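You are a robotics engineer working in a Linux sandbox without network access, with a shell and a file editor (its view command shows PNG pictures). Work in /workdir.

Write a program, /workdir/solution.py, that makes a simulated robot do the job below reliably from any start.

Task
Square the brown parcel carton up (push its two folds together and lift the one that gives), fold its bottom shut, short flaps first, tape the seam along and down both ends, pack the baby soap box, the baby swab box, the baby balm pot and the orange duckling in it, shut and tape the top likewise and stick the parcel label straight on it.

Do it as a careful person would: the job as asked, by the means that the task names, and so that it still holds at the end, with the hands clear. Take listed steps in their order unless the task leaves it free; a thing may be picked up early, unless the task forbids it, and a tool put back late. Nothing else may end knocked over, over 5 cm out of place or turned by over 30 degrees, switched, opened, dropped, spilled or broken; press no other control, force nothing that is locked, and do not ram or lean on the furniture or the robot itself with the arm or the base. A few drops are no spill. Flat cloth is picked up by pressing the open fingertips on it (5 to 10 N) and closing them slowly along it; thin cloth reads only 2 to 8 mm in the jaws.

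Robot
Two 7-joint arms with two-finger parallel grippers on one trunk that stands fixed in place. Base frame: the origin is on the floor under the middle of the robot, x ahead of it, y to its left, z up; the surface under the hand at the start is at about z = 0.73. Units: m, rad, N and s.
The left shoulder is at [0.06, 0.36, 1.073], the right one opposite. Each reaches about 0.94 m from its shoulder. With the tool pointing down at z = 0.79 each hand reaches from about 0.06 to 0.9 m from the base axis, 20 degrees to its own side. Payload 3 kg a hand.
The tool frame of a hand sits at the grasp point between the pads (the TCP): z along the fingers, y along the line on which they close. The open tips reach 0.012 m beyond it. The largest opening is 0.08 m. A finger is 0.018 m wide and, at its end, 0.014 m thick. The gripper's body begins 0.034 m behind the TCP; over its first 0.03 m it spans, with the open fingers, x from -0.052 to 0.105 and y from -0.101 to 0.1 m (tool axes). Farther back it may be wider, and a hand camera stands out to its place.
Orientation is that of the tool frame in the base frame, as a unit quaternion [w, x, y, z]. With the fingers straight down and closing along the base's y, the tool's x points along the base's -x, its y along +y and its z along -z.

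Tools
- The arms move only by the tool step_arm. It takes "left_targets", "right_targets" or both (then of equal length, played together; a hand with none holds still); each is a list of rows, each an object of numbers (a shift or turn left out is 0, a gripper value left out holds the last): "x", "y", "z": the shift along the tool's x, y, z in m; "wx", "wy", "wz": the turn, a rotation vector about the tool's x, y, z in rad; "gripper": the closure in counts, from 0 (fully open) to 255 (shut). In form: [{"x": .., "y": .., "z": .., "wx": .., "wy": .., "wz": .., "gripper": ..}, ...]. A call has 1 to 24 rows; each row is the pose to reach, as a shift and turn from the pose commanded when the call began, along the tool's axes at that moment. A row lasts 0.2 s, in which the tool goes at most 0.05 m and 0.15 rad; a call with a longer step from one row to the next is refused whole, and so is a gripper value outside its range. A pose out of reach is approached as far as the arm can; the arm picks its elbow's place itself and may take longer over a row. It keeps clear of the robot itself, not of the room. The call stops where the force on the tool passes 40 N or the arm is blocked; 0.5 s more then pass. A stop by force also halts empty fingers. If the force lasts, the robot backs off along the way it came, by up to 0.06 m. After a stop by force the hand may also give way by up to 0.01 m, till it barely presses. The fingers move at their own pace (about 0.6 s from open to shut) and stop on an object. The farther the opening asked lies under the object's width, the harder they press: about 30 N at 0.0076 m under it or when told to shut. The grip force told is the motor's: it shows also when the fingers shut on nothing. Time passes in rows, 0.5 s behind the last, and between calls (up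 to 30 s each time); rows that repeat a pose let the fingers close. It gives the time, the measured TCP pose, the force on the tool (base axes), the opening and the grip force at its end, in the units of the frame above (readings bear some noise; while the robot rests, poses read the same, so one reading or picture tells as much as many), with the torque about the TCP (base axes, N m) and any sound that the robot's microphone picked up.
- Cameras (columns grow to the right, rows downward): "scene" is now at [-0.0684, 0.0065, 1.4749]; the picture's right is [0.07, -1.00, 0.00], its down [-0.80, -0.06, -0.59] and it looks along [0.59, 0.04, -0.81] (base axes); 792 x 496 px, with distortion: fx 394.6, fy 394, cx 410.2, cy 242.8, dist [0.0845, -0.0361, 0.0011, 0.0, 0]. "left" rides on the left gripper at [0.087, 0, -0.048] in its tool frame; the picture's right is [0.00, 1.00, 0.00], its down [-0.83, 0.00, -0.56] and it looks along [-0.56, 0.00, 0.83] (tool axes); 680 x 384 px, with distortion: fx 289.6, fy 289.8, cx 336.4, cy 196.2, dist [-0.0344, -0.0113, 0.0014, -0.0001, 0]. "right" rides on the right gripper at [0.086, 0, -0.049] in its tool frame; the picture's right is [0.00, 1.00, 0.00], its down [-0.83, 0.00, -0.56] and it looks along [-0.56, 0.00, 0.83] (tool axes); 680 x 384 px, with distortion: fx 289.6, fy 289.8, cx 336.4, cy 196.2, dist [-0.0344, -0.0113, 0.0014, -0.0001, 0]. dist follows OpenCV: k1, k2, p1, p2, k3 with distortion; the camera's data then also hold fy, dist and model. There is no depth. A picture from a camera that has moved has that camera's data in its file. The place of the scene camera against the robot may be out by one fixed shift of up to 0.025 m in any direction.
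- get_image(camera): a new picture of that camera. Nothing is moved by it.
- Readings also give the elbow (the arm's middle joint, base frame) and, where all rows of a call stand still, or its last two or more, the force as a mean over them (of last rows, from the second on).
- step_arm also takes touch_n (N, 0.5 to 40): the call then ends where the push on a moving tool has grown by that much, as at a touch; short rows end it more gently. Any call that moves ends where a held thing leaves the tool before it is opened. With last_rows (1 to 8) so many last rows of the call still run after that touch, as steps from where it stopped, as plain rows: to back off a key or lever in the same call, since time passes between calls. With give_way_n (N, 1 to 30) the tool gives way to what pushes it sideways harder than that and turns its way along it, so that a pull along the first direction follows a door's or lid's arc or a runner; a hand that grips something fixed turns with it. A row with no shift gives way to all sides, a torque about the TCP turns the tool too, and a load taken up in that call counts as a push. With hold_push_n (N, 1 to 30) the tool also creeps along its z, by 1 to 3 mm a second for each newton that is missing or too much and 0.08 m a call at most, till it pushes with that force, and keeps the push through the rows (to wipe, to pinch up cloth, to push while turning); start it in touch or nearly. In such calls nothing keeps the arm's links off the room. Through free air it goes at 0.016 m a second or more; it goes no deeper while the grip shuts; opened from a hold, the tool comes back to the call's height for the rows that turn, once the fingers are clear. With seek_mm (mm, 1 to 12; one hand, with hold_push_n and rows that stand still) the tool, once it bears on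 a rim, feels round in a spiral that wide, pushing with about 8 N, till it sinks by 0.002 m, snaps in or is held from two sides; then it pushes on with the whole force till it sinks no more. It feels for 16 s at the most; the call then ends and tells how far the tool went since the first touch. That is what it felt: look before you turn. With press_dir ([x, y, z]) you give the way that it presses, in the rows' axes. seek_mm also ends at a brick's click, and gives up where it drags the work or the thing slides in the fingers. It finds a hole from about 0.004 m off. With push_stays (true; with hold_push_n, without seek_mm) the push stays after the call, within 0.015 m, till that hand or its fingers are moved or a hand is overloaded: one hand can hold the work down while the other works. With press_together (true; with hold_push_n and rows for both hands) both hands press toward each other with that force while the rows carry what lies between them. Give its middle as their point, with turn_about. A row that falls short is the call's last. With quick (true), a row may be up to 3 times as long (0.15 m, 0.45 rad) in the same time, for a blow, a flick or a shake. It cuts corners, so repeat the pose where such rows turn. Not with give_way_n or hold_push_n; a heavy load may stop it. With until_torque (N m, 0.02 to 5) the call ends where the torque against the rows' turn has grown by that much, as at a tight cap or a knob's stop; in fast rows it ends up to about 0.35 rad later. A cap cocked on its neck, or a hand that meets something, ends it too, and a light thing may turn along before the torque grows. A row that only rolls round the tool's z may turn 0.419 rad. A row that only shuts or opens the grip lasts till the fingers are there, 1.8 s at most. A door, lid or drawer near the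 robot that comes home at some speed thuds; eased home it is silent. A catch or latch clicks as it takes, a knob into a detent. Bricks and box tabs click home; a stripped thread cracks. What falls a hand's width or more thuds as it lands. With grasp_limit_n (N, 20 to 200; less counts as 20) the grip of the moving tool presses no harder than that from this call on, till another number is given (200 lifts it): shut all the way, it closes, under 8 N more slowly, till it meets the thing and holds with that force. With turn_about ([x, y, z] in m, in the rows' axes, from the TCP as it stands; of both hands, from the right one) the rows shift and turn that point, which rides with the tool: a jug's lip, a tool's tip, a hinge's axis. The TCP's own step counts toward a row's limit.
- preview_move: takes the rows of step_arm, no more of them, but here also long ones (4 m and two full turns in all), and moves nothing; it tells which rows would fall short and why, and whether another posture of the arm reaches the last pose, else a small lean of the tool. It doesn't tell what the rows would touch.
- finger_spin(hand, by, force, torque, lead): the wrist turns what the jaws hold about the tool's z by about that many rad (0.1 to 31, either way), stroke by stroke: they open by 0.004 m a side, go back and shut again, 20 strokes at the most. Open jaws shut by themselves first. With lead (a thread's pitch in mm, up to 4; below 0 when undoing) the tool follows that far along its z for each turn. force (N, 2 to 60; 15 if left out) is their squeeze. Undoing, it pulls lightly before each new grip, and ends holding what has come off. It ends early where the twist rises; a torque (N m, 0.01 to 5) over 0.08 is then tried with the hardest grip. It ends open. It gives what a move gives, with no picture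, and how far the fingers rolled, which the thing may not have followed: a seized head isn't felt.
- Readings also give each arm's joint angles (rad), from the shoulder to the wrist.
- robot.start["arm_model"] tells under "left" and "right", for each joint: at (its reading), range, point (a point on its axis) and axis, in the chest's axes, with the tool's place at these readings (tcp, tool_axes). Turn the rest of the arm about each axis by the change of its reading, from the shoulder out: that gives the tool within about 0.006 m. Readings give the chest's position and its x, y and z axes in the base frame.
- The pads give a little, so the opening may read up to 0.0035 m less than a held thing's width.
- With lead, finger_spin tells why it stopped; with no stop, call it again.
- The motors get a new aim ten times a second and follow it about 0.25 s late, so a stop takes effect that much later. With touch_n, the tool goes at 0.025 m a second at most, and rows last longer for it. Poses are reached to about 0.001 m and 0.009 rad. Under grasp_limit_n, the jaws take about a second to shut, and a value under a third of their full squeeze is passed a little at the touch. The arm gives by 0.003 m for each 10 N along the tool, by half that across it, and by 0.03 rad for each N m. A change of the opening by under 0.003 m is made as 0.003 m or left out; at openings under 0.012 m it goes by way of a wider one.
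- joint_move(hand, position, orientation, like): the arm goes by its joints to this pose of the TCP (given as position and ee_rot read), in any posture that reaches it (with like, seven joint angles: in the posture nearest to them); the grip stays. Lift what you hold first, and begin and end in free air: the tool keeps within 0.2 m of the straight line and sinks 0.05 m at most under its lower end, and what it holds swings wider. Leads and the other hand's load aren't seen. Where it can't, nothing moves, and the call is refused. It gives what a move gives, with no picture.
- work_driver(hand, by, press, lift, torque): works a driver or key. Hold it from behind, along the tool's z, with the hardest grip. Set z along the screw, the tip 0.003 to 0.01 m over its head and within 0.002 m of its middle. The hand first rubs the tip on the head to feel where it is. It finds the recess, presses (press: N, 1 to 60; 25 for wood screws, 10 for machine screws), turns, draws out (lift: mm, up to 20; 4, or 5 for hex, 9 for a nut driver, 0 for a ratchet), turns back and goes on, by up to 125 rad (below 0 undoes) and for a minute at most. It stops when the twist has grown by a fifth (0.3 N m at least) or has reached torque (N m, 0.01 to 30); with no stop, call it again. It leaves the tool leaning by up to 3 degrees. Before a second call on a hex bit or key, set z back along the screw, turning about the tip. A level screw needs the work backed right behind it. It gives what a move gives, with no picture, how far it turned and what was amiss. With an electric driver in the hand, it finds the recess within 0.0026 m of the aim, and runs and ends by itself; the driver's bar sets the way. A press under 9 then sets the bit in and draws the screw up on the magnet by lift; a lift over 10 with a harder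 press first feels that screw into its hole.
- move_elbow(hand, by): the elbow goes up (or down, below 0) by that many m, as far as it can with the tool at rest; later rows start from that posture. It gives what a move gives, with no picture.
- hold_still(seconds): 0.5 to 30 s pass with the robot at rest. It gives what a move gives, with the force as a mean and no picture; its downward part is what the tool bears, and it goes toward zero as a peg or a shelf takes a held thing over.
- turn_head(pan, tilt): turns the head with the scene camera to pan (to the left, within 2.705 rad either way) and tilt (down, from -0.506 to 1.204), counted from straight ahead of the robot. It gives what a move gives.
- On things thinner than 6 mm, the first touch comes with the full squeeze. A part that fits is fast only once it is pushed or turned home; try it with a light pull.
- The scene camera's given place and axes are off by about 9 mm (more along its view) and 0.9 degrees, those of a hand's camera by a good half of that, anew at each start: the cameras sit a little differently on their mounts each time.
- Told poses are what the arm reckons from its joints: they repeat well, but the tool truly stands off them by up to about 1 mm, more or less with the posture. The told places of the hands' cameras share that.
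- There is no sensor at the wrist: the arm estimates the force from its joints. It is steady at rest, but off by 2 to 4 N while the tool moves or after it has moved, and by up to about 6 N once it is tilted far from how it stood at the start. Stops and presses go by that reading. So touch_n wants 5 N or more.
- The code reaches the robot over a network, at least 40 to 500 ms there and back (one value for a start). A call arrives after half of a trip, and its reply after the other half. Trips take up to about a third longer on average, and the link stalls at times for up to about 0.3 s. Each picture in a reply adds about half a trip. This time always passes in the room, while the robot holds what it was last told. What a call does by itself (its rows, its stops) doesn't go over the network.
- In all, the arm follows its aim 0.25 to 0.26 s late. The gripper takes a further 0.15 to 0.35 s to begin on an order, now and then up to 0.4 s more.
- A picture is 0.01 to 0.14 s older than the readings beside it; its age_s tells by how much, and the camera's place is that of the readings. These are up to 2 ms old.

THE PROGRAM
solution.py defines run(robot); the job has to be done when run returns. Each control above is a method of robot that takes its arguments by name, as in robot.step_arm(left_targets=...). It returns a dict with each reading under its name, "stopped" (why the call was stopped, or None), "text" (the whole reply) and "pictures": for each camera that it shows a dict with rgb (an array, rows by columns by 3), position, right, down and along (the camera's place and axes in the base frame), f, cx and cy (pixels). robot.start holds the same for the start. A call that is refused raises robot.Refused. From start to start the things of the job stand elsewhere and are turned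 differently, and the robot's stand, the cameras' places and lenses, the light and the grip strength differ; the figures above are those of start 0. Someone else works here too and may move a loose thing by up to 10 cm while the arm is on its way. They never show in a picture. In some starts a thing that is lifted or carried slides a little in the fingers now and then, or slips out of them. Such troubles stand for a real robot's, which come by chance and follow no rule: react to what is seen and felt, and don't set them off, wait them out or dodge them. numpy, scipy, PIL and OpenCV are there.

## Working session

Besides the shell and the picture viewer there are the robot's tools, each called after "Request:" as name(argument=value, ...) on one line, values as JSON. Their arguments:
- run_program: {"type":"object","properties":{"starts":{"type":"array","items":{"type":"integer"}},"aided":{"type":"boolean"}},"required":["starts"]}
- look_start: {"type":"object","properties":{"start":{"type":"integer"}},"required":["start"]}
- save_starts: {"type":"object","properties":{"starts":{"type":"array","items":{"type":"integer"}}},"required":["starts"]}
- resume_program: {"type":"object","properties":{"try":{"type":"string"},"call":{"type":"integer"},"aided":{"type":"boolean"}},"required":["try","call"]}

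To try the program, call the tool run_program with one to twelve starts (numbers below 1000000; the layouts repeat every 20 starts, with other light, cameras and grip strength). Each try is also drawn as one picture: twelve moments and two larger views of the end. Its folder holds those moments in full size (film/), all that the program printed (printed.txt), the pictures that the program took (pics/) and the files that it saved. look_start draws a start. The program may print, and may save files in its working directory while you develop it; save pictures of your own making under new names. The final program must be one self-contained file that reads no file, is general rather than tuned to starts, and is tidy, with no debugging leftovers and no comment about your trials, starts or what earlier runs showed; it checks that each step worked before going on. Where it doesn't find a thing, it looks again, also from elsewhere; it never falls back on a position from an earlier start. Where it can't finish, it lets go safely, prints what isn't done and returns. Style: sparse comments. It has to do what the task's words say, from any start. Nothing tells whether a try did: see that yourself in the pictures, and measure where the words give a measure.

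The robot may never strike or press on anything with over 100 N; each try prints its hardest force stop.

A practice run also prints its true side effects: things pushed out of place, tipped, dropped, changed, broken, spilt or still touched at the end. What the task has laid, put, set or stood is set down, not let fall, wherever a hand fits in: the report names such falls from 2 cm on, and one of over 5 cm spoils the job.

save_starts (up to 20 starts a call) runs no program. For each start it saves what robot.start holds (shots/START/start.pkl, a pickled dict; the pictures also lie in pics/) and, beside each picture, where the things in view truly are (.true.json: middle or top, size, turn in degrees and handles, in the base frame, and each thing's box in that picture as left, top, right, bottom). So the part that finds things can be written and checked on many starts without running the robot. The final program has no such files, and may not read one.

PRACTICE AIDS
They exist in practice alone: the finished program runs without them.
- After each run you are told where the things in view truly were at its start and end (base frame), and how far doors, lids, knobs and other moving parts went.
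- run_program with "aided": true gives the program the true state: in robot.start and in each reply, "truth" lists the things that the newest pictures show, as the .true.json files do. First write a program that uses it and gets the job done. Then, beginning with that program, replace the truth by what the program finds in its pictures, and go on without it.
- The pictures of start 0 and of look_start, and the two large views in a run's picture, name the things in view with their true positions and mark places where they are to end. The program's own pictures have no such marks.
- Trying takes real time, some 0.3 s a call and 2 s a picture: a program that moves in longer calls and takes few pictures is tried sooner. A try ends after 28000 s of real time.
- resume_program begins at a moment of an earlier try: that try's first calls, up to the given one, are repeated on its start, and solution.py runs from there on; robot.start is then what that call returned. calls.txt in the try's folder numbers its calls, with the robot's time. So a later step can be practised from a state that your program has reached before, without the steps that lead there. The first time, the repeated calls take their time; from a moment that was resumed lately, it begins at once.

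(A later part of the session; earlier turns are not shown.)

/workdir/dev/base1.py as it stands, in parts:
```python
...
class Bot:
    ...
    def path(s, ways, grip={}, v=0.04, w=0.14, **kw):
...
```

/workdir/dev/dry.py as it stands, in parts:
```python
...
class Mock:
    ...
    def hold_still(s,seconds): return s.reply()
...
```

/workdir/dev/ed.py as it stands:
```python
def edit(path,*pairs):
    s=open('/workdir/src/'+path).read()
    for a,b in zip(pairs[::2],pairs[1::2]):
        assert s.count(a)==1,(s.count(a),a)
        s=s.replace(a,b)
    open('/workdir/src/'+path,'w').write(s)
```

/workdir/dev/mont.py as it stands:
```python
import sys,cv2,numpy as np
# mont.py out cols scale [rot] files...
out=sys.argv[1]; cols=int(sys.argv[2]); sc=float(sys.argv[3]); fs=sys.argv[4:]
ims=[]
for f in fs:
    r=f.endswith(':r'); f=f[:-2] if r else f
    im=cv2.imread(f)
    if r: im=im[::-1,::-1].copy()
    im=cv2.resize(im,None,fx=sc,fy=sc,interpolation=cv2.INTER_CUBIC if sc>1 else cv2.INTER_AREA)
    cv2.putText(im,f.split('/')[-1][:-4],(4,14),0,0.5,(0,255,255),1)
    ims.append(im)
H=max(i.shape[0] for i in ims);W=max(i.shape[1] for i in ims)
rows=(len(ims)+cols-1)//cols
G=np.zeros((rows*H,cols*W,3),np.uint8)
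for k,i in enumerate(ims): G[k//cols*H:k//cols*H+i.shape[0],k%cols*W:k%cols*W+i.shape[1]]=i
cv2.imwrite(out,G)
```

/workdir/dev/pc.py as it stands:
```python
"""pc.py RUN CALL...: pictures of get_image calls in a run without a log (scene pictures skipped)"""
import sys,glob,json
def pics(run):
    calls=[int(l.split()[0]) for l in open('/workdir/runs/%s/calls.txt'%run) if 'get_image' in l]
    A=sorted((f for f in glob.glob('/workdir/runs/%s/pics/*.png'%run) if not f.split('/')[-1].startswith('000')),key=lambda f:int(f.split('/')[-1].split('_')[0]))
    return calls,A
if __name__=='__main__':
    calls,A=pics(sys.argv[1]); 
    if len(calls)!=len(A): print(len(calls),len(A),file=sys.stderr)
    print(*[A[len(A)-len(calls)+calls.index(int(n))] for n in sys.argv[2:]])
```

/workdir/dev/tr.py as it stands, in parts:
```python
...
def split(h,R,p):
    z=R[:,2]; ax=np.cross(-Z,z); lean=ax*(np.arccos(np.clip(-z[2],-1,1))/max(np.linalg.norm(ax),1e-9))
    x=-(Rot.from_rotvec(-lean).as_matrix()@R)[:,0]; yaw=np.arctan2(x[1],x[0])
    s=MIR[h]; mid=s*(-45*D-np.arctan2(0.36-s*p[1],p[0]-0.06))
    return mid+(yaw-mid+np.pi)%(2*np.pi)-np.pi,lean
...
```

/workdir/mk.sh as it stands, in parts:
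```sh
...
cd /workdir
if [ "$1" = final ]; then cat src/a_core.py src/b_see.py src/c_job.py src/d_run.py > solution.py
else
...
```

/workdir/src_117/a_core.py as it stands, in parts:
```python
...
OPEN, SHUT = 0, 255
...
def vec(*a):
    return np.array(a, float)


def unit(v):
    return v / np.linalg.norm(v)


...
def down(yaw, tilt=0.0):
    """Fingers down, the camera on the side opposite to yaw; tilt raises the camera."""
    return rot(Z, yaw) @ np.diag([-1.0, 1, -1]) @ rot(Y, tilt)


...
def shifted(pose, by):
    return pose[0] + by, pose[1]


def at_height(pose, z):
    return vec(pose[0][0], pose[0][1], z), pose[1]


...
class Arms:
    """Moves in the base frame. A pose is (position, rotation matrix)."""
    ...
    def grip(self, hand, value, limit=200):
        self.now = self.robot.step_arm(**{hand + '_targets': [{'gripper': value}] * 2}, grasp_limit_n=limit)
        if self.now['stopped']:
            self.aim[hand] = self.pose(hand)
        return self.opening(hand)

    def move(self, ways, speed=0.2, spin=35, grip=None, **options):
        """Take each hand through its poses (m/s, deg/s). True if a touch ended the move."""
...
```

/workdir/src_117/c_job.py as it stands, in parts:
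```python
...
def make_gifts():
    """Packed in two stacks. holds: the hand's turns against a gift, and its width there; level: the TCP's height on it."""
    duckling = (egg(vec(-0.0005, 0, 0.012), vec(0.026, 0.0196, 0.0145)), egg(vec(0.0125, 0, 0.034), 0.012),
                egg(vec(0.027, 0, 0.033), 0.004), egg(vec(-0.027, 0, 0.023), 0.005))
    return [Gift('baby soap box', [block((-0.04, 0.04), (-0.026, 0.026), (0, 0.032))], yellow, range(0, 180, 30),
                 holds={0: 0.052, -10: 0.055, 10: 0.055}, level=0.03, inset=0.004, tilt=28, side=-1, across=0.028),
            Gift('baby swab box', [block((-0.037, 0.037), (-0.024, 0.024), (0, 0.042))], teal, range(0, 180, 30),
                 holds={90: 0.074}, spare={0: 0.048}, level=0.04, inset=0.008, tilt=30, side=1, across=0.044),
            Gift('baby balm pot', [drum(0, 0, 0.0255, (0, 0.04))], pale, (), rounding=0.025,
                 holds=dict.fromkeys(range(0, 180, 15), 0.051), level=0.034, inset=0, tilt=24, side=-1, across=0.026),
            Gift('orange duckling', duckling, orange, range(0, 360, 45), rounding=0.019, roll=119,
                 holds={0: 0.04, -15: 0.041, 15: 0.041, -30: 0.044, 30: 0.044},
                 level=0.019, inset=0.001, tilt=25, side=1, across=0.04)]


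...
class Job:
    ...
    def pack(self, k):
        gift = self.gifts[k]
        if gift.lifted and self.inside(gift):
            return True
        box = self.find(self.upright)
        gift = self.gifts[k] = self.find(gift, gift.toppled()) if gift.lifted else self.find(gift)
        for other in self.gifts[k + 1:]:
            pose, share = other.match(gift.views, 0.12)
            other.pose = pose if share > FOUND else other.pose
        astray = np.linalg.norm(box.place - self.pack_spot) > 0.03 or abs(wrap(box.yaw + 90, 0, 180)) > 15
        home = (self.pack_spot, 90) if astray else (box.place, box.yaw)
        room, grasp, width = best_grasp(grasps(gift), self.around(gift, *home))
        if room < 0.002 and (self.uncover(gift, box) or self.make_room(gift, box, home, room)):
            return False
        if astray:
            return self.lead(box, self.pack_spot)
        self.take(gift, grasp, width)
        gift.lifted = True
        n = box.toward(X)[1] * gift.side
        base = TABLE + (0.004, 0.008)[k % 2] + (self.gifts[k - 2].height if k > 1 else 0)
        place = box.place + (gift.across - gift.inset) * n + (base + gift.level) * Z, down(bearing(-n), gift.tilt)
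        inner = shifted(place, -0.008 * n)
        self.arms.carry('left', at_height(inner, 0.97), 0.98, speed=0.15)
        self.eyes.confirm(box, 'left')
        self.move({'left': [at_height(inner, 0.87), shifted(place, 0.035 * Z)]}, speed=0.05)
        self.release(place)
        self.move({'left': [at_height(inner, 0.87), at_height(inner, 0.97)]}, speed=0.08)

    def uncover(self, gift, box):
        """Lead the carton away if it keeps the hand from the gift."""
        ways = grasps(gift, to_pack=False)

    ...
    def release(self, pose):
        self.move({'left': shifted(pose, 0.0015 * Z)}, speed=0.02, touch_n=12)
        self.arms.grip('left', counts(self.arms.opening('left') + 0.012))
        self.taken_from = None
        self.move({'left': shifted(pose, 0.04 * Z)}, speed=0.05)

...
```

View /tmp/endv.png

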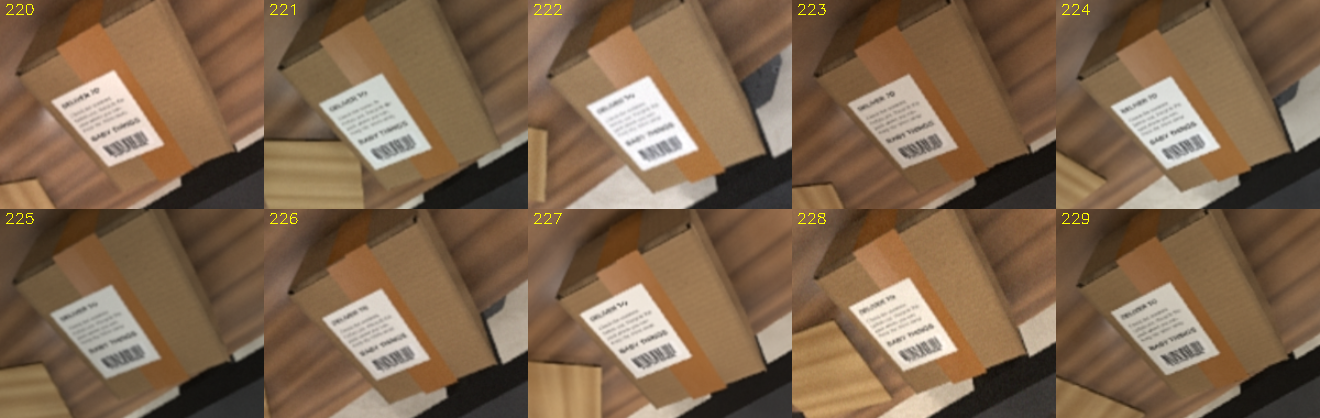

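```bash
cd /workdir; python3 - <<'E'
import sys; sys.path.insert(0,'dev')
from pc import pics
c,A=pics('118_start221'); print(len(c),len(A)); print([(n,f.split('/')[-1][:-4]) for n,f in zip(c,A[len(A)-len(c):]) if 400<n<520])
E
python3 dev/mont.py /tmp/m.png 3 0.65 runs/118_start221/pics/{477,481,488,497,508,518}_left.png
```

```text
138 138
[(403, '456_left'), (406, '459_right'), (417, '470_right'), (419, '473_right'), (423, '477_left'), (427, '481_left'), (434, '488_left'), (443, '497_left'), (447, '502_right'), (449, '504_right'), (453, '508_left'), (457, '512_left'), (463, '518_left'), (472, '528_left'), (476, '532_right'), (478, '534_right'), (482, '538_left'), (486, '542_left'), (493, '549_left'), (502, '559_left'), (506, '563_right'), (508, '565_right'), (512, '569_left'), (513, '570_right')]
```

View /tmp/m.png

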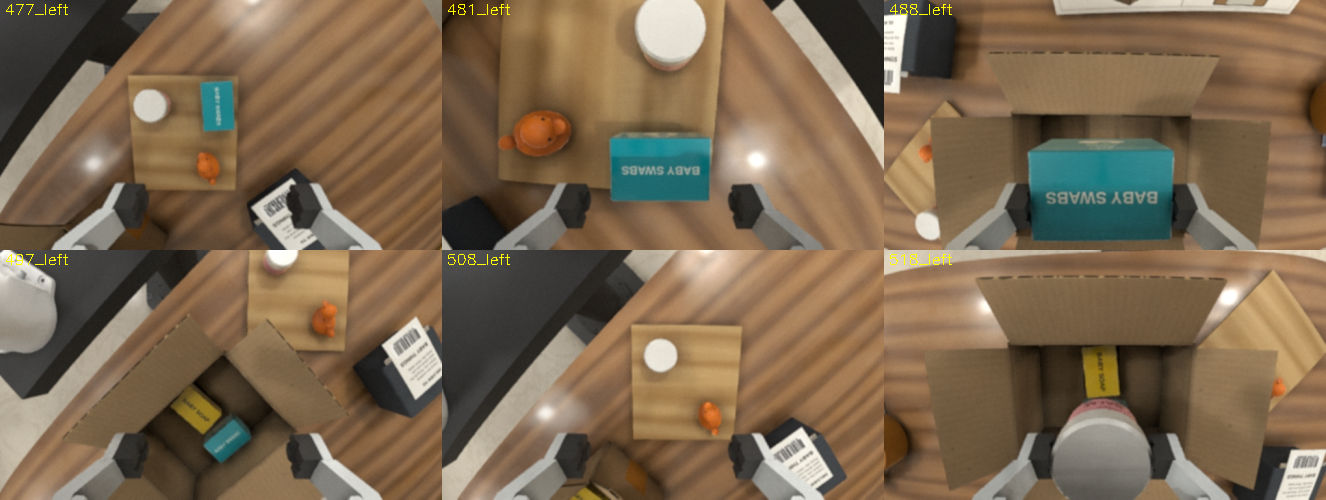

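```bash
cd /workdir; sed -n 433,443p runs/118_start221/calls.txt | tr '\n' ';'; cat > solution.py <<'E'
def run(robot):
    r = robot.start
    print(r.get('stopped'), r['left_position'], r['left_wrist_force'], r['left_opening'])
    r = robot.get_image(camera='left'); robot.get_image(camera='scene')
    print([(t['name'], t['centre'], t.get('tilt')) for t in r['truth'] if 'box' in t['name']])
E
```

```text
433 974.2 s step_arm;434 974.5 s get_image;435 978.8 s step_arm;436 980.7 s step_arm;437 982.2 s step_arm;438 983.4 s step_arm;439 986.4 s step_arm;440 987.7 s step_arm;441 991.4 s joint_move;442 992.7 s step_arm;443 993.0 s get_image;
```

Request:
resume_program(try="118_start221", call=436, aided=true)

```text
start 221: the program ran to its end; ended at 982 s after 2 calls; force stops 0; side effects: pc swabs is still touched; pc carton back top is still touched; picture: runs/119_start221/film.png
truly, at the start (base frame, m): brown parcel carton middle [0.42, -0.332, 0.732], turned -24.0 degrees; baby soap box middle [0.4, 0.111, 0.754], turned -51.0 degrees; brown parcel carton inside top [0.4, -0.378, 0.808], turned -24.0 degrees; baby swab box middle [0.413, -0.027, 0.759], turned -41.0 degrees; baby balm pot middle [0.337, 0.049, 0.758], turned -135.0 degrees; orange duckling middle [0.475, 0.035, 0.761], turned 155.0 degrees; parcel label middle [0.617, 0.084, 0.805], turned -96.0 degrees; brown parcel carton front bottom flap middle [0.382, -0.418, 0.732], turned to 0.0 degrees (shut 90.0, open 0.0); brown parcel carton left bottom flap middle [0.357, -0.402, 0.738], turned to 0.0 degrees (shut 90.0, open 0.0); blue tape gun middle [0.422, -0.579, 0.759], turned -1.0 degrees; brown parcel carton back bottom flap middle [0.52, -0.479, 0.741],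 turned to 0.0 degrees (shut 90.0, open 0.0); brown parcel carton left wall middle [0.393, -0.32, 0.738], turned to 2.0 degrees (shut 90.0, open 0.0); brown parcel carton back wall middle [0.558, -0.393, 0.741], turned to 178.0 degrees (shut 90.0, open 0.0); label feeder middle [0.642, 0.081, 0.767], turned -96.0 degrees; brown parcel carton left top flap middle [0.429, -0.238, 0.738], turned to 0.0 degrees (shut 90.0, open 0.0); brown parcel carton front top flap middle [0.458, -0.246, 0.732], turned to 0.0 degrees (shut 90.0, open 0.0)
truly, at the end (base frame, m): brown parcel carton middle [0.535, -0.248, 0.787], turned -92.0 degrees; baby soap box middle [0.431, -0.245, 0.75], turned -2.0 degrees; brown parcel carton inside top [0.458, -0.245, 0.738], turned -92.0 degrees; baby swab box middle [0.495, -0.242, 0.787], turned 90.0 degrees; baby balm pot middle [0.337, 0.049, 0.758], turned -135.0 degrees; orange duckling middle [0.475, 0.035, 0.761], turned 155.0 degrees; parcel label middle [0.617, 0.084, 0.805], turned -96.0 degrees; brown parcel carton front bottom flap middle [0.497, -0.247, 0.732], turned to 90.1 degrees (shut 90.0, open 0.0); brown parcel carton front top flap middle [0.561, -0.249, 0.871], turned to -42.7 degrees (shut 90.0, open 0.0); brown parcel carton left bottom flap middle [0.461, -0.177, 0.735], turned to 89.7 degrees (shut 90.0, open 0.0); brown parcel carton back bottom flap middle [0.42, -0.244, 0.732], turned to 90.1 degrees (shut 90.0, open 0.0); brown parcel carton right bottom flap middle [0.455, -0.314, 0.735], turned to 89.8 degrees (shut 90.0, open 0.0); brown parcel carton back wall middle [0.382, -0.242, 0.787], turned to 90.2 degrees (shut 90.0, open 0.0); brown parcel carton left wall middle [0.463, -0.139, 0.787], turned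 to 89.8 degrees (shut 90.0, open 0.0); brown parcel carton right wall middle [0.454, -0.352, 0.787], turned to 89.8 degrees (shut 90.0, open 0.0); brown parcel carton left top flap middle [0.464, -0.112, 0.867], turned to -44.0 degrees (shut 90.0, open 0.0)
truly, parts that move: brown parcel carton front bottom flap turns from 90 (shut) to 0 (open) degrees: 0 at the start, -0.4 to 90.3 on the way, 90.1 at the end; brown parcel carton left bottom flap turns from 90 (shut) to 0 (open) degrees: 0 at the start, 0 to 112.5 on the way, 89.7 at the end; brown parcel carton back bottom flap turns from 90 (shut) to 0 (open) degrees: 0 at the start, -25 to 90.3 on the way, 90.1 at the end; brown parcel carton left wall turns from 90 (shut) to 0 (open) degrees: 2 at the start, 2 to 135 on the way, 89.8 at the end; brown parcel carton back wall turns from 90 (shut) to 0 (open) degrees: 178 at the start, 45 to 178 on the way, 90.2 at the end; brown parcel carton left top flap turns from 90 (shut) to 0 (open) degrees: 0 at the start, -80.9 to 0.4 on the way, -44 at the end; brown parcel carton front top flap turns from 90 (shut) to 0 (open) degrees: 0 at the start, -79 to 3.4 on the way, -42.7 at the end; brown parcel carton back top flap turns from 90 (shut) to 0 (open) degrees: 0 at the start, -79.8 to 2.3 on the way, -49.9 at the end
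stopped in row 6 (left hand): the force on the tool changed by as much as was asked; the commanded pose now lies on the row's line, as far along as the tool got [0.4875, -0.2417, 0.8054] [-0.8, -2.3, -0.9] 0.0722
[('baby soap box', [0.431, -0.245, 0.75], 0), ('baby swab box', [0.495, -0.242, 0.787], 0)]
```

```bash
cd /workdir; cat src/a_core.py > solution.py; cat >> solution.py <<'E'
def run(robot):
    A = Arms(robot); p, R = A.aim['left']
    for _ in range(3):
        t = A.move({'left': (vec(p[0], p[1], 0.7795), R)}, speed=0.02, touch_n=12)
        print(t, A.now['left_position'], A.now['left_wrist_force'])
        if not t: break
    r = robot.get_image(camera='left')
    print([(t['name'], t['centre'], t.get('tilt')) for t in r['truth'] if 'box' in t['name']])
E
python3 - <<'E'
import json,glob
for f in sorted(glob.glob('/workdir/runs/10[4-9]*/log.jsonl')+glob.glob('/workdir/runs/11*/log.jsonl')+glob.glob('/workdir/runs/099*/log.jsonl')):
    for l in open(f):
        d=json.loads(l)
        if d['stopped'] and 'as was asked' not in d['stopped'] and 'left the tool' not in d['stopped']: print(f.split('/')[-2],d['n'],d['at'],d['stopped'][:90])
import sys; sys.path.insert(0,'/workdir/dev')
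print(open('/workdir/runs/118_start223/printed.txt').read())
E
```

```text
099_start133 621 stick:1451>lay_label:1476 stopped in row 1 (left hand): the force on the tool passed its limit at 40 N (the readings
106_start2 400 seal:1393>lay_gun:977>drag:1055 stopped in row 2 (right hand): the force on the tool passed its limit at 40 N (the reading
While trying to pack the baby soap box: stopped in row 4 (left hand): the held thing left the tool; the commanded pose is now the measured one
The parcel is packed, taped and labelled.
```

Request:
resume_program(try="118_start221", call=436, aided=true)

```text
start 221: the program ran to its end; ended at 986 s after 4 calls; force stops 0; side effects: pc swabs is still touched; picture: runs/120_start221/film.png
truly, at the start (base frame, m): brown parcel carton middle [0.42, -0.332, 0.732], turned -24.0 degrees; baby soap box middle [0.4, 0.111, 0.754], turned -51.0 degrees; brown parcel carton inside top [0.4, -0.378, 0.808], turned -24.0 degrees; baby swab box middle [0.413, -0.027, 0.759], turned -41.0 degrees; baby balm pot middle [0.337, 0.049, 0.758], turned -135.0 degrees; orange duckling middle [0.475, 0.035, 0.761], turned 155.0 degrees; parcel label middle [0.617, 0.084, 0.805], turned -96.0 degrees; brown parcel carton front bottom flap middle [0.382, -0.418, 0.732], turned to 0.0 degrees (shut 90.0, open 0.0); brown parcel carton left bottom flap middle [0.357, -0.402, 0.738], turned to 0.0 degrees (shut 90.0, open 0.0); blue tape gun middle [0.422, -0.579, 0.759], turned -1.0 degrees; brown parcel carton back bottom flap middle [0.52, -0.479, 0.741], turned to 0.0 degrees (shut 90.0, open 0.0); brown parcel carton left wall middle [0.393, -0.32, 0.738], turned to 2.0 degrees (shut 90.0, open 0.0); brown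 parcel carton back wall middle [0.558, -0.393, 0.741], turned to 178.0 degrees (shut 90.0, open 0.0); label feeder middle [0.642, 0.081, 0.767], turned -96.0 degrees; brown parcel carton left top flap middle [0.429, -0.238, 0.738], turned to 0.0 degrees (shut 90.0, open 0.0); brown parcel carton front top flap middle [0.458, -0.246, 0.732], turned to 0.0 degrees (shut 90.0, open 0.0)
truly, at the end (base frame, m): brown parcel carton middle [0.537, -0.25, 0.787], turned -93.0 degrees; baby soap box middle [0.433, -0.245, 0.75], turned -3.0 degrees; brown parcel carton inside top [0.461, -0.246, 0.738], turned -93.0 degrees; baby swab box middle [0.495, -0.241, 0.787], turned 90.0 degrees; baby balm pot middle [0.337, 0.049, 0.758], turned -135.0 degrees; orange duckling middle [0.475, 0.035, 0.761], turned 155.0 degrees; parcel label middle [0.617, 0.084, 0.805], turned -96.0 degrees; brown parcel carton front bottom flap middle [0.499, -0.248, 0.732], turned to 90.0 degrees (shut 90.0, open 0.0); brown parcel carton left bottom flap middle [0.465, -0.177, 0.735], turned to 89.7 degrees (shut 90.0, open 0.0); brown parcel carton back bottom flap middle [0.422, -0.244, 0.732], turned to 90.0 degrees (shut 90.0, open 0.0); brown parcel carton front top flap middle [0.563, -0.252, 0.871], turned to -42.7 degrees (shut 90.0, open 0.0); brown parcel carton back wall middle [0.384, -0.242, 0.787], turned to 90.2 degrees (shut 90.0, open 0.0); brown parcel carton left wall middle [0.467, -0.139, 0.787], turned to 89.8 degrees (shut 90.0, open 0.0); brown parcel carton right bottom flap middle [0.457, -0.315, 0.735], turned to 89.7 degrees (shut 90.0, open 0.0); brown parcel carton right wall middle [0.454, -0.353, 0.787], turned to 89.8 degrees (shut 90.0, open 0.0); brown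 parcel carton left top flap middle [0.468, -0.113, 0.867], turned to -44.0 degrees (shut 90.0, open 0.0)
truly, parts that move: brown parcel carton front bottom flap turns from 90 (shut) to 0 (open) degrees: 0 at the start, 0 to 90.1 on the way, 90 at the end; brown parcel carton left bottom flap turns from 90 (shut) to 0 (open) degrees: 0 at the start, 0 to 89.8 on the way, 89.7 at the end; brown parcel carton back bottom flap turns from 90 (shut) to 0 (open) degrees: 0 at the start, 0 to 90 on the way, 90 at the end; brown parcel carton left wall turns from 90 (shut) to 0 (open) degrees: 2 at the start, 2 to 89.8 on the way, 89.8 at the end; brown parcel carton back wall turns from 90 (shut) to 0 (open) degrees: 178 at the start, 90.2 to 178 on the way, 90.2 at the end; brown parcel carton left top flap turns from 90 (shut) to 0 (open) degrees: 0 at the start, -44 to 0 on the way, -44 at the end; brown parcel carton front top flap turns from 90 (shut) to 0 (open) degrees: 0 at the start, -42.7 to 0 on the way, -42.7 at the end; brown parcel carton right bottom flap turns from 90 (shut) to 0 (open) degrees: 89.8 at the start, 89.7 to 89.8 on the way, 89.7 at the end
True [0.488, -0.2412, 0.8055] [-0.6, -1.2, -2.0]
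True [0.4871, -0.241, 0.8054] [-0.8, -1.8, -1.4]
True [0.4878, -0.2407, 0.8055] [0.1, -2.5, -1.3]
[('baby soap box', [0.433, -0.245, 0.75], 0), ('baby swab box', [0.495, -0.241, 0.787], 0)]
```

```bash
cd /workdir; cat > /tmp/e.py <<'E'
import sys; sys.path.insert(0,'/workdir/dev')
from ed import edit
edit('c_job.py',
"""shifted(place, 0.035 * Z)]}, speed=0.05)
        self.release(place)
""",
"""shifted(place, 0.035 * Z)]}, speed=0.05)
        if self.move({'left': shifted(place, 0.015 * Z)}, speed=0.02, touch_n=12):
            # It has met the edge of the other stack.
            place = shifted(place, 0.007 * n)
            self.move({'left': shifted(place, 0.035 * Z)}, speed=0.02)
        self.release(place)
""")
E
python3 /tmp/e.py; cat src/a_core.py > solution.py; cat >> solution.py <<'E'
def run(robot):
    A = Arms(robot); p, R = A.aim['left']; place = vec(p[0], p[1], 0.778), R; n = unit(R[:, 0] * (1, 1, 0)); print(p, n)
    if A.move({'left': shifted(place, 0.015 * Z)}, speed=0.02, touch_n=12):
        place = shifted(place, 0.007 * n); print('early')
        A.move({'left': shifted(place, 0.035 * Z)}, speed=0.02)
    print(A.move({'left': shifted(place, 0.0015 * Z)}, speed=0.02, touch_n=12), A.now['left_position'])
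    A.grip('left', OPEN); A.move({'left': shifted(place, 0.04 * Z)}, speed=0.05)
    A.move({'left': [at_height(shifted(place, -0.015 * n), z) for z in (0.87, 0.97)]}, speed=0.08)
    r = robot.get_image(camera='left')
E
python3 - <<'E'
import numpy as np
for r in ('118_start223','107_start202','108_start213','118_start220','118_start224','118_start228'):
    L=[l.split() for l in open('/workdir/runs/%s/calls.txt'%r)]; t=np.array([float(l[1]) for l in L]); d=np.diff(t,prepend=0)
    g=[i for i,l in enumerate(L) if l[3]=='get_image']
    # the label's confirm is followed by 9 or more step_arm calls and another picture
    i=[a for a,b in zip(g,g[1:]) if b-a>9 and all(L[k][3]=='step_arm' for k in range(a+1,b))][-1]
    print(r,L[i][0],d[i+1:i+11].round(1))
E
```

```text
118_start223 660 [1.7 1.2 1.3 1.4 1.1 1.2 1.5 4.6 1.1 3.4]
107_start202 838 [1.9 1.4 1.5 1.6 1.6 1.3 1.6 4.8 1.4 3.7]
108_start213 616 [2.2 1.6 1.7 1.7 1.5 1.5 1.4 4.9 1.5 3.8]
118_start220 632 [1.7 1.2 1.5 1.3 1.5 1.2 1.1 4.7 1.2 3.5]
118_start224 632 [1.7 1.2 1.3 1.4 1.1 1.2 1.1 4.6 1.3 3.4]
118_start228 631 [1.8 1.2 1.5 1.4 1.2 1.2 1.3 4.6 1.2 2.3]
```

Request:
resume_program(try="118_start221", call=435, aided=true)

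```text
start 221: the program ran to its end; ended at 990 s after 7 calls; force stops 0; side effects: none; picture: runs/121_start221/film.png
truly, at the start (base frame, m): brown parcel carton middle [0.42, -0.332, 0.732], turned -24.0 degrees; baby soap box middle [0.4, 0.111, 0.754], turned -51.0 degrees; brown parcel carton inside top [0.4, -0.378, 0.808], turned -24.0 degrees; baby swab box middle [0.413, -0.027, 0.759], turned -41.0 degrees; baby balm pot middle [0.337, 0.049, 0.758], turned -135.0 degrees; orange duckling middle [0.475, 0.035, 0.761], turned 155.0 degrees; parcel label middle [0.617, 0.084, 0.805], turned -96.0 degrees; brown parcel carton front bottom flap middle [0.382, -0.418, 0.732], turned to 0.0 degrees (shut 90.0, open 0.0); brown parcel carton left bottom flap middle [0.357, -0.402, 0.738], turned to 0.0 degrees (shut 90.0, open 0.0); blue tape gun middle [0.422, -0.579, 0.759], turned -1.0 degrees; brown parcel carton back bottom flap middle [0.52, -0.479, 0.741], turned to 0.0 degrees (shut 90.0, open 0.0); brown parcel carton left wall middle [0.393, -0.32, 0.738], turned to 2.0 degrees (shut 90.0, open 0.0); brown parcel carton back wall middle [0.558, -0.393, 0.741], turned to 178.0 degrees (shut 90.0, open 0.0); label feeder middle [0.642, 0.081, 0.767], turned -96.0 degrees; brown parcel carton left top flap middle [0.429, -0.238, 0.738], turned to 0.0 degrees (shut 90.0, open 0.0); brown parcel carton front top flap middle [0.458, -0.246, 0.732], turned to 0.0 degrees (shut 90.0, open 0.0)
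truly, at the end (base frame, m): brown parcel carton middle [0.543, -0.248, 0.787], turned -93.0 degrees; baby soap box middle [0.437, -0.243, 0.75], turned -1.0 degrees; brown parcel carton inside top [0.466, -0.244, 0.738], turned -93.0 degrees; baby swab box middle [0.516, -0.241, 0.757], turned 88.0 degrees; baby balm pot middle [0.337, 0.049, 0.758], turned -135.0 degrees; orange duckling middle [0.475, 0.035, 0.761], turned 155.0 degrees; parcel label middle [0.617, 0.084, 0.805], turned -96.0 degrees; brown parcel carton front top flap middle [0.568, -0.25, 0.871], turned to -42.7 degrees (shut 90.0, open 0.0); brown parcel carton back top flap middle [0.363, -0.239, 0.871], turned to -43.5 degrees (shut 90.0, open 0.0); brown parcel carton left top flap middle [0.473, -0.111, 0.867], turned to -43.9 degrees (shut 90.0, open 0.0); brown parcel carton right top flap middle [0.459, -0.377, 0.867], turned to -43.5 degrees (shut 90.0, open 0.0); brown parcel carton back wall middle [0.389, -0.24, 0.787], turned to 90.2 degrees (shut 90.0, open 0.0); brown parcel carton left wall middle [0.471, -0.138, 0.787], turned to 89.8 degrees (shut 90.0, open 0.0); brown parcel carton right wall middle [0.46, -0.351, 0.787], turned to 89.8 degrees (shut 90.0, open 0.0); brown parcel carton front bottom flap middle [0.504, -0.246, 0.732], turned to 90.0 degrees (shut 90.0, open 0.0); brown parcel carton left bottom flap middle [0.47, -0.176, 0.735], turned to 89.7 degrees (shut 90.0, open 0.0)
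truly, parts that move: brown parcel carton front bottom flap turns from 90 (shut) to 0 (open) degrees: 0 at the start, -0.4 to 90.3 on the way, 90 at the end; brown parcel carton left bottom flap turns from 90 (shut) to 0 (open) degrees: 0 at the start, 0 to 112.5 on the way, 89.7 at the end; brown parcel carton back bottom flap turns from 90 (shut) to 0 (open) degrees: 0 at the start, -25 to 90.3 on the way, 90 at the end; brown parcel carton left wall turns from 90 (shut) to 0 (open) degrees: 2 at the start, 2 to 135 on the way, 89.8 at the end; brown parcel carton back wall turns from 90 (shut) to 0 (open) degrees: 178 at the start, 45 to 178 on the way, 90.2 at the end; brown parcel carton left top flap turns from 90 (shut) to 0 (open) degrees: 0 at the start, -80.9 to 0.4 on the way, -43.9 at the end; brown parcel carton front top flap turns from 90 (shut) to 0 (open) degrees: 0 at the start, -79 to 3.4 on the way, -42.7 at the end; brown parcel carton back top flap turns from 90 (shut) to 0 (open) degrees: 0 at the start, -79.8 to 2.3 on the way, -43.5 at the end
[ 0.4873 -0.2401  0.8132] [ 0.99999866 -0.00163532  0.        ]
early
True [0.4941, -0.2407, 0.8054]
```

```bash
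cd /workdir; cat src/a_core.py > solution.py; cat >> solution.py <<'E'
def run(robot):
    robot.start = robot.hold_still(seconds=0.5)
    A = Arms(robot); p, R = A.aim['left']; n = unit(R[:, 0] * (1, 1, 0)); print(p, R[:, 2].round(3))
    place = vec(p[0] + 0.008, p[1], 0.778), R
    def say():
        T = {t['name'][20:] or 'c': t for t in robot.get_image(camera='left')['truth']}; T.update({t['name'][20:] or 'c': t for t in robot.get_image(camera='scene')['truth']})
        print(A.now['left_position'], A.now['left_wrist_force'], T['inside top']['centre'], [T.get(k + ' top flap', {}).get('now') for k in ('front', 'back', 'left', 'right')])
    say()
    A.move({'left': (vec(p[0], p[1], 0.87), R)}, speed=0.05); say()
    for z in (0.85, 0.835, 0.823, 0.813):
        A.move({'left': (vec(p[0] + 0.008 * (0.87 - z) / 0.057, p[1], z), R)}, speed=0.05); say()
    A.move({'right': (vec(0.47, -0.52, 0.95), down(90, 75))}); robot.get_image(camera='right')
E
```

```text
(no output)
```

Request:
resume_program(try="118_start221", call=434, aided=true)

```text
start 221: the program crashed; ended at 977 s after 3 calls; force stops 0; side effects: pc swabs is still touched; picture: runs/122_start221/film.png
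truly, at the start (base frame, m): brown parcel carton middle [0.42, -0.332, 0.732], turned -24.0 degrees; baby soap box middle [0.4, 0.111, 0.754], turned -51.0 degrees; brown parcel carton inside top [0.4, -0.378, 0.808], turned -24.0 degrees; baby swab box middle [0.413, -0.027, 0.759], turned -41.0 degrees; baby balm pot middle [0.337, 0.049, 0.758], turned -135.0 degrees; orange duckling middle [0.475, 0.035, 0.761], turned 155.0 degrees; parcel label middle [0.617, 0.084, 0.805], turned -96.0 degrees; brown parcel carton front bottom flap middle [0.382, -0.418, 0.732], turned to 0.0 degrees (shut 90.0, open 0.0); brown parcel carton left bottom flap middle [0.357, -0.402, 0.738], turned to 0.0 degrees (shut 90.0, open 0.0); blue tape gun middle [0.422, -0.579, 0.759], turned -1.0 degrees; brown parcel carton back bottom flap middle [0.52, -0.479, 0.741], turned to 0.0 degrees (shut 90.0, open 0.0); brown parcel carton left wall middle [0.393, -0.32, 0.738], turned to 2.0 degrees (shut 90.0, open 0.0); brown parcel carton back wall middle [0.558, -0.393, 0.741], turned to 178.0 degrees (shut 90.0, open 0.0); label feeder middle [0.642, 0.081, 0.767], turned -96.0 degrees; brown parcel carton left top flap middle [0.429, -0.238, 0.738], turned to 0.0 degrees (shut 90.0, open 0.0); brown parcel carton front top flap middle [0.458, -0.246, 0.732], turned to 0.0 degrees (shut 90.0, open 0.0)
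truly, at the end (base frame, m): brown parcel carton middle [0.528, -0.241, 0.787], turned -90.0 degrees; baby soap box middle [0.424, -0.241, 0.75], turned 0.0 degrees; brown parcel carton inside top [0.452, -0.241, 0.738], turned -90.0 degrees; baby swab box middle [0.486, -0.241, 0.951], turned 91.0 degrees; baby balm pot middle [0.337, 0.049, 0.758], turned -135.0 degrees; orange duckling middle [0.475, 0.035, 0.761], turned 155.0 degrees; parcel label middle [0.617, 0.084, 0.805], turned -96.0 degrees; brown parcel carton front top flap middle [0.554, -0.241, 0.871], turned to -42.8 degrees (shut 90.0, open 0.0); brown parcel carton back top flap middle [0.348, -0.241, 0.871], turned to -43.4 degrees (shut 90.0, open 0.0); brown parcel carton right top flap middle [0.451, -0.374, 0.867], turned to -43.5 degrees (shut 90.0, open 0.0); brown parcel carton left top flap middle [0.451, -0.107, 0.867], turned to -44.0 degrees (shut 90.0, open 0.0); brown parcel carton back wall middle [0.375, -0.241, 0.787], turned to 90.2 degrees (shut 90.0, open 0.0); brown parcel carton left wall middle [0.452, -0.134, 0.787], turned to 89.8 degrees (shut 90.0, open 0.0); brown parcel carton right wall middle [0.451, -0.348, 0.787], turned to 89.8 degrees (shut 90.0, open 0.0); brown parcel carton front bottom flap middle [0.49, -0.241, 0.732], turned to 90.1 degrees (shut 90.0, open 0.0); brown parcel carton left bottom flap middle [0.452, -0.172, 0.735], turned to 89.8 degrees (shut 90.0, open 0.0)
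truly, parts that move: brown parcel carton front bottom flap turns from 90 (shut) to 0 (open) degrees: 0 at the start, -0.4 to 90.3 on the way, 90.1 at the end; brown parcel carton left bottom flap turns from 90 (shut) to 0 (open) degrees: 0 at the start, 0 to 112.5 on the way, 89.8 at the end; brown parcel carton back bottom flap turns from 90 (shut) to 0 (open) degrees: 0 at the start, -25 to 90.3 on the way, 90.1 at the end; brown parcel carton left wall turns from 90 (shut) to 0 (open) degrees: 2 at the start, 2 to 135 on the way, 89.8 at the end; brown parcel carton back wall turns from 90 (shut) to 0 (open) degrees: 178 at the start, 45 to 178 on the way, 90.2 at the end; brown parcel carton left top flap turns from 90 (shut) to 0 (open) degrees: 0 at the start, -80.9 to 0.4 on the way, -44 at the end; brown parcel carton front top flap turns from 90 (shut) to 0 (open) degrees: 0 at the start, -79 to 3.4 on the way, -42.8 at the end; brown parcel carton back top flap turns from 90 (shut) to 0 (open) degrees: 0 at the start, -79.8 to 2.3 on the way, -43.4 at the end
[ 0.4791 -0.2406  0.9704] [ 0.497 -0.    -0.868]
Traceback (most recent call last):
  File "solution.py", line 270, in run
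    say()
    ~~~^^
  File "solution.py", line 269, in say
    print(A.now['left_position'], A.now['left_wrist_force'], T['inside top']['centre'], [T.get(k + ' top flap', {}).get('now') for k in ('front', 'back', 'left', 'right')])
                                                             ~^^^^^^^^^^^^^^
KeyError: 'inside top'
```

```bash
cd /workdir; cat src/a_core.py > solution.py; cat >> solution.py <<'E'
def run(robot):
    robot.start = robot.hold_still(seconds=0.5)
    A = Arms(robot); p, R = A.aim['left']
    def say():
        T = {t['name']: t for c in ('left', 'scene') for t in robot.get_image(camera=c)['truth']}
        print(A.now['left_position'], A.now['left_wrist_force'], T.get('brown parcel carton', {}).get('centre'), [T.get('brown parcel carton %s top flap' % k, {}).get('now') for k in ('front', 'back', 'left', 'right')])
    for dx, z in ((0, 0.87), (0.008, 0.858), (0.008, 0.84), (0.008, 0.825), (0.008, 0.813)):
        A.move({'left': (vec(p[0] + dx, p[1], z), R)}, speed=0.05); say()
    for z in (0.795, 0.7795):
        print(A.move({'left': (vec(p[0] + dx, p[1], z), R)}, speed=0.02, touch_n=12)); say()
E
```

```text
(no output)
```

Request:
resume_program(try="118_start221", call=434, aided=true)

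```text
start 221: the program ran to its end; ended at 992 s after 22 calls; force stops 0; side effects: pc swabs is still touched; pc carton back top is still touched; picture: runs/123_start221/film.png
truly, at the start (base frame, m): brown parcel carton middle [0.42, -0.332, 0.732], turned -24.0 degrees; baby soap box middle [0.4, 0.111, 0.754], turned -51.0 degrees; brown parcel carton inside top [0.4, -0.378, 0.808], turned -24.0 degrees; baby swab box middle [0.413, -0.027, 0.759], turned -41.0 degrees; baby balm pot middle [0.337, 0.049, 0.758], turned -135.0 degrees; orange duckling middle [0.475, 0.035, 0.761], turned 155.0 degrees; parcel label middle [0.617, 0.084, 0.805], turned -96.0 degrees; brown parcel carton front bottom flap middle [0.382, -0.418, 0.732], turned to 0.0 degrees (shut 90.0, open 0.0); brown parcel carton left bottom flap middle [0.357, -0.402, 0.738], turned to 0.0 degrees (shut 90.0, open 0.0); blue tape gun middle [0.422, -0.579, 0.759], turned -1.0 degrees; brown parcel carton back bottom flap middle [0.52, -0.479, 0.741], turned to 0.0 degrees (shut 90.0, open 0.0); brown parcel carton left wall middle [0.393, -0.32, 0.738], turned to 2.0 degrees (shut 90.0, open 0.0); brown parcel carton back wall middle [0.558, -0.393, 0.741], turned to 178.0 degrees (shut 90.0, open 0.0); label feeder middle [0.642, 0.081, 0.767], turned -96.0 degrees; brown parcel carton left top flap middle [0.429, -0.238, 0.738], turned to 0.0 degrees (shut 90.0, open 0.0); brown parcel carton front top flap middle [0.458, -0.246, 0.732], turned to 0.0 degrees (shut 90.0, open 0.0)
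truly, at the end (base frame, m): brown parcel carton middle [0.543, -0.251, 0.787], turned -94.0 degrees; baby soap box middle [0.433, -0.245, 0.75], turned 0.0 degrees; brown parcel carton inside top [0.467, -0.245, 0.738], turned -94.0 degrees; baby swab box middle [0.497, -0.241, 0.774], turned 90.0 degrees; baby balm pot middle [0.337, 0.049, 0.758], turned -135.0 degrees; orange duckling middle [0.475, 0.035, 0.761], turned 155.0 degrees; parcel label middle [0.617, 0.084, 0.805], turned -96.0 degrees; brown parcel carton front bottom flap middle [0.505, -0.248, 0.732], turned to 90.0 degrees (shut 90.0, open 0.0); brown parcel carton back bottom flap middle [0.428, -0.243, 0.732], turned to 90.0 degrees (shut 90.0, open 0.0); brown parcel carton left bottom flap middle [0.471, -0.177, 0.735], turned to 89.7 degrees (shut 90.0, open 0.0); brown parcel carton right bottom flap middle [0.462, -0.314, 0.735], turned to 89.7 degrees (shut 90.0, open 0.0); brown parcel carton back wall middle [0.39, -0.24, 0.787], turned to 90.2 degrees (shut 90.0, open 0.0); brown parcel carton left wall middle [0.474, -0.139, 0.787], turned to 89.8 degrees (shut 90.0, open 0.0); brown parcel carton front top flap middle [0.569, -0.252, 0.871], turned to -42.7 degrees (shut 90.0, open 0.0); brown parcel carton right wall middle [0.459, -0.352, 0.787], turned to 89.8 degrees (shut 90.0, open 0.0); brown parcel carton left top flap middle [0.476, -0.112, 0.867], turned to -43.9 degrees (shut 90.0, open 0.0)
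truly, parts that move: brown parcel carton front bottom flap turns from 90 (shut) to 0 (open) degrees: 0 at the start, 0 to 90.1 on the way, 90 at the end; brown parcel carton left bottom flap turns from 90 (shut) to 0 (open) degrees: 0 at the start, 0 to 89.8 on the way, 89.7 at the end; brown parcel carton back bottom flap turns from 90 (shut) to 0 (open) degrees: 0 at the start, 0 to 90.1 on the way, 90 at the end; brown parcel carton left wall turns from 90 (shut) to 0 (open) degrees: 2 at the start, 2 to 89.8 on the way, 89.8 at the end; brown parcel carton back wall turns from 90 (shut) to 0 (open) degrees: 178 at the start, 90.2 to 178 on the way, 90.2 at the end; brown parcel carton left top flap turns from 90 (shut) to 0 (open) degrees: 0 at the start, -44 to 0 on the way, -43.9 at the end; brown parcel carton front top flap turns from 90 (shut) to 0 (open) degrees: 0 at the start, -42.8 to 0 on the way, -42.7 at the end; brown parcel carton back top flap turns from 90 (shut) to 0 (open) degrees: -43.4 at the start, -60.4 to -43.4 on the way, -60.4 at the end
[0.4794, -0.2405, 0.8696] [-1.2, -1.6, -1.9] [0.528, -0.241, 0.787] [-42.8, -43.4, -44.0, -43.5]
[0.4877, -0.24, 0.8584] [-0.3, -1.8, -2.5] [0.528, -0.241, 0.787] [-42.8, -43.4, -44.0, -43.5]
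[0.4876, -0.2402, 0.84] [0.0, -1.2, -2.5] [0.528, -0.241, 0.787] [-42.8, None, -44.0, -43.5]
[0.4874, -0.2403, 0.8247] [0.7, -0.9, -2.3] [0.528, -0.241, 0.787] [-42.8, None, -44.0, -43.5]
[0.4874, -0.2404, 0.8133] [-0.4, -1.3, -2.3] [0.529, -0.241, 0.787] [-42.8, None, -44.0, -43.5]
False
[0.4878, -0.2397, 0.7949] [-0.7, -3.2, -2.1] [0.541, -0.249, 0.787] [-42.7, None, -43.9, None]
True
[0.4893, -0.2408, 0.7931] [1.0, -0.2, -3.8] [0.543, -0.251, 0.787] [-42.7, None, -43.9, None]
```

```bash
cd /workdir; cp src_117/c_job.py src/c_job.py; cat > /tmp/e.py <<'E'
import sys; sys.path.insert(0,'/workdir/dev')
from ed import edit
edit('c_job.py',"tilt=28, side=-1, across=0.028","tilt=28, side=-1, across=0.031")
E
python3 /tmp/e.py; ./mk.sh final; cp solution.py old/final_124.py; diff old/final_118.py solution.py
```

```text
852c852
<                  holds={0: 0.052, -10: 0.055, 10: 0.055}, level=0.03, inset=0.004, tilt=28, side=-1, across=0.028),
---
>                  holds={0: 0.052, -10: 0.055, 10: 0.055}, level=0.03, inset=0.004, tilt=28, side=-1, across=0.031),
```

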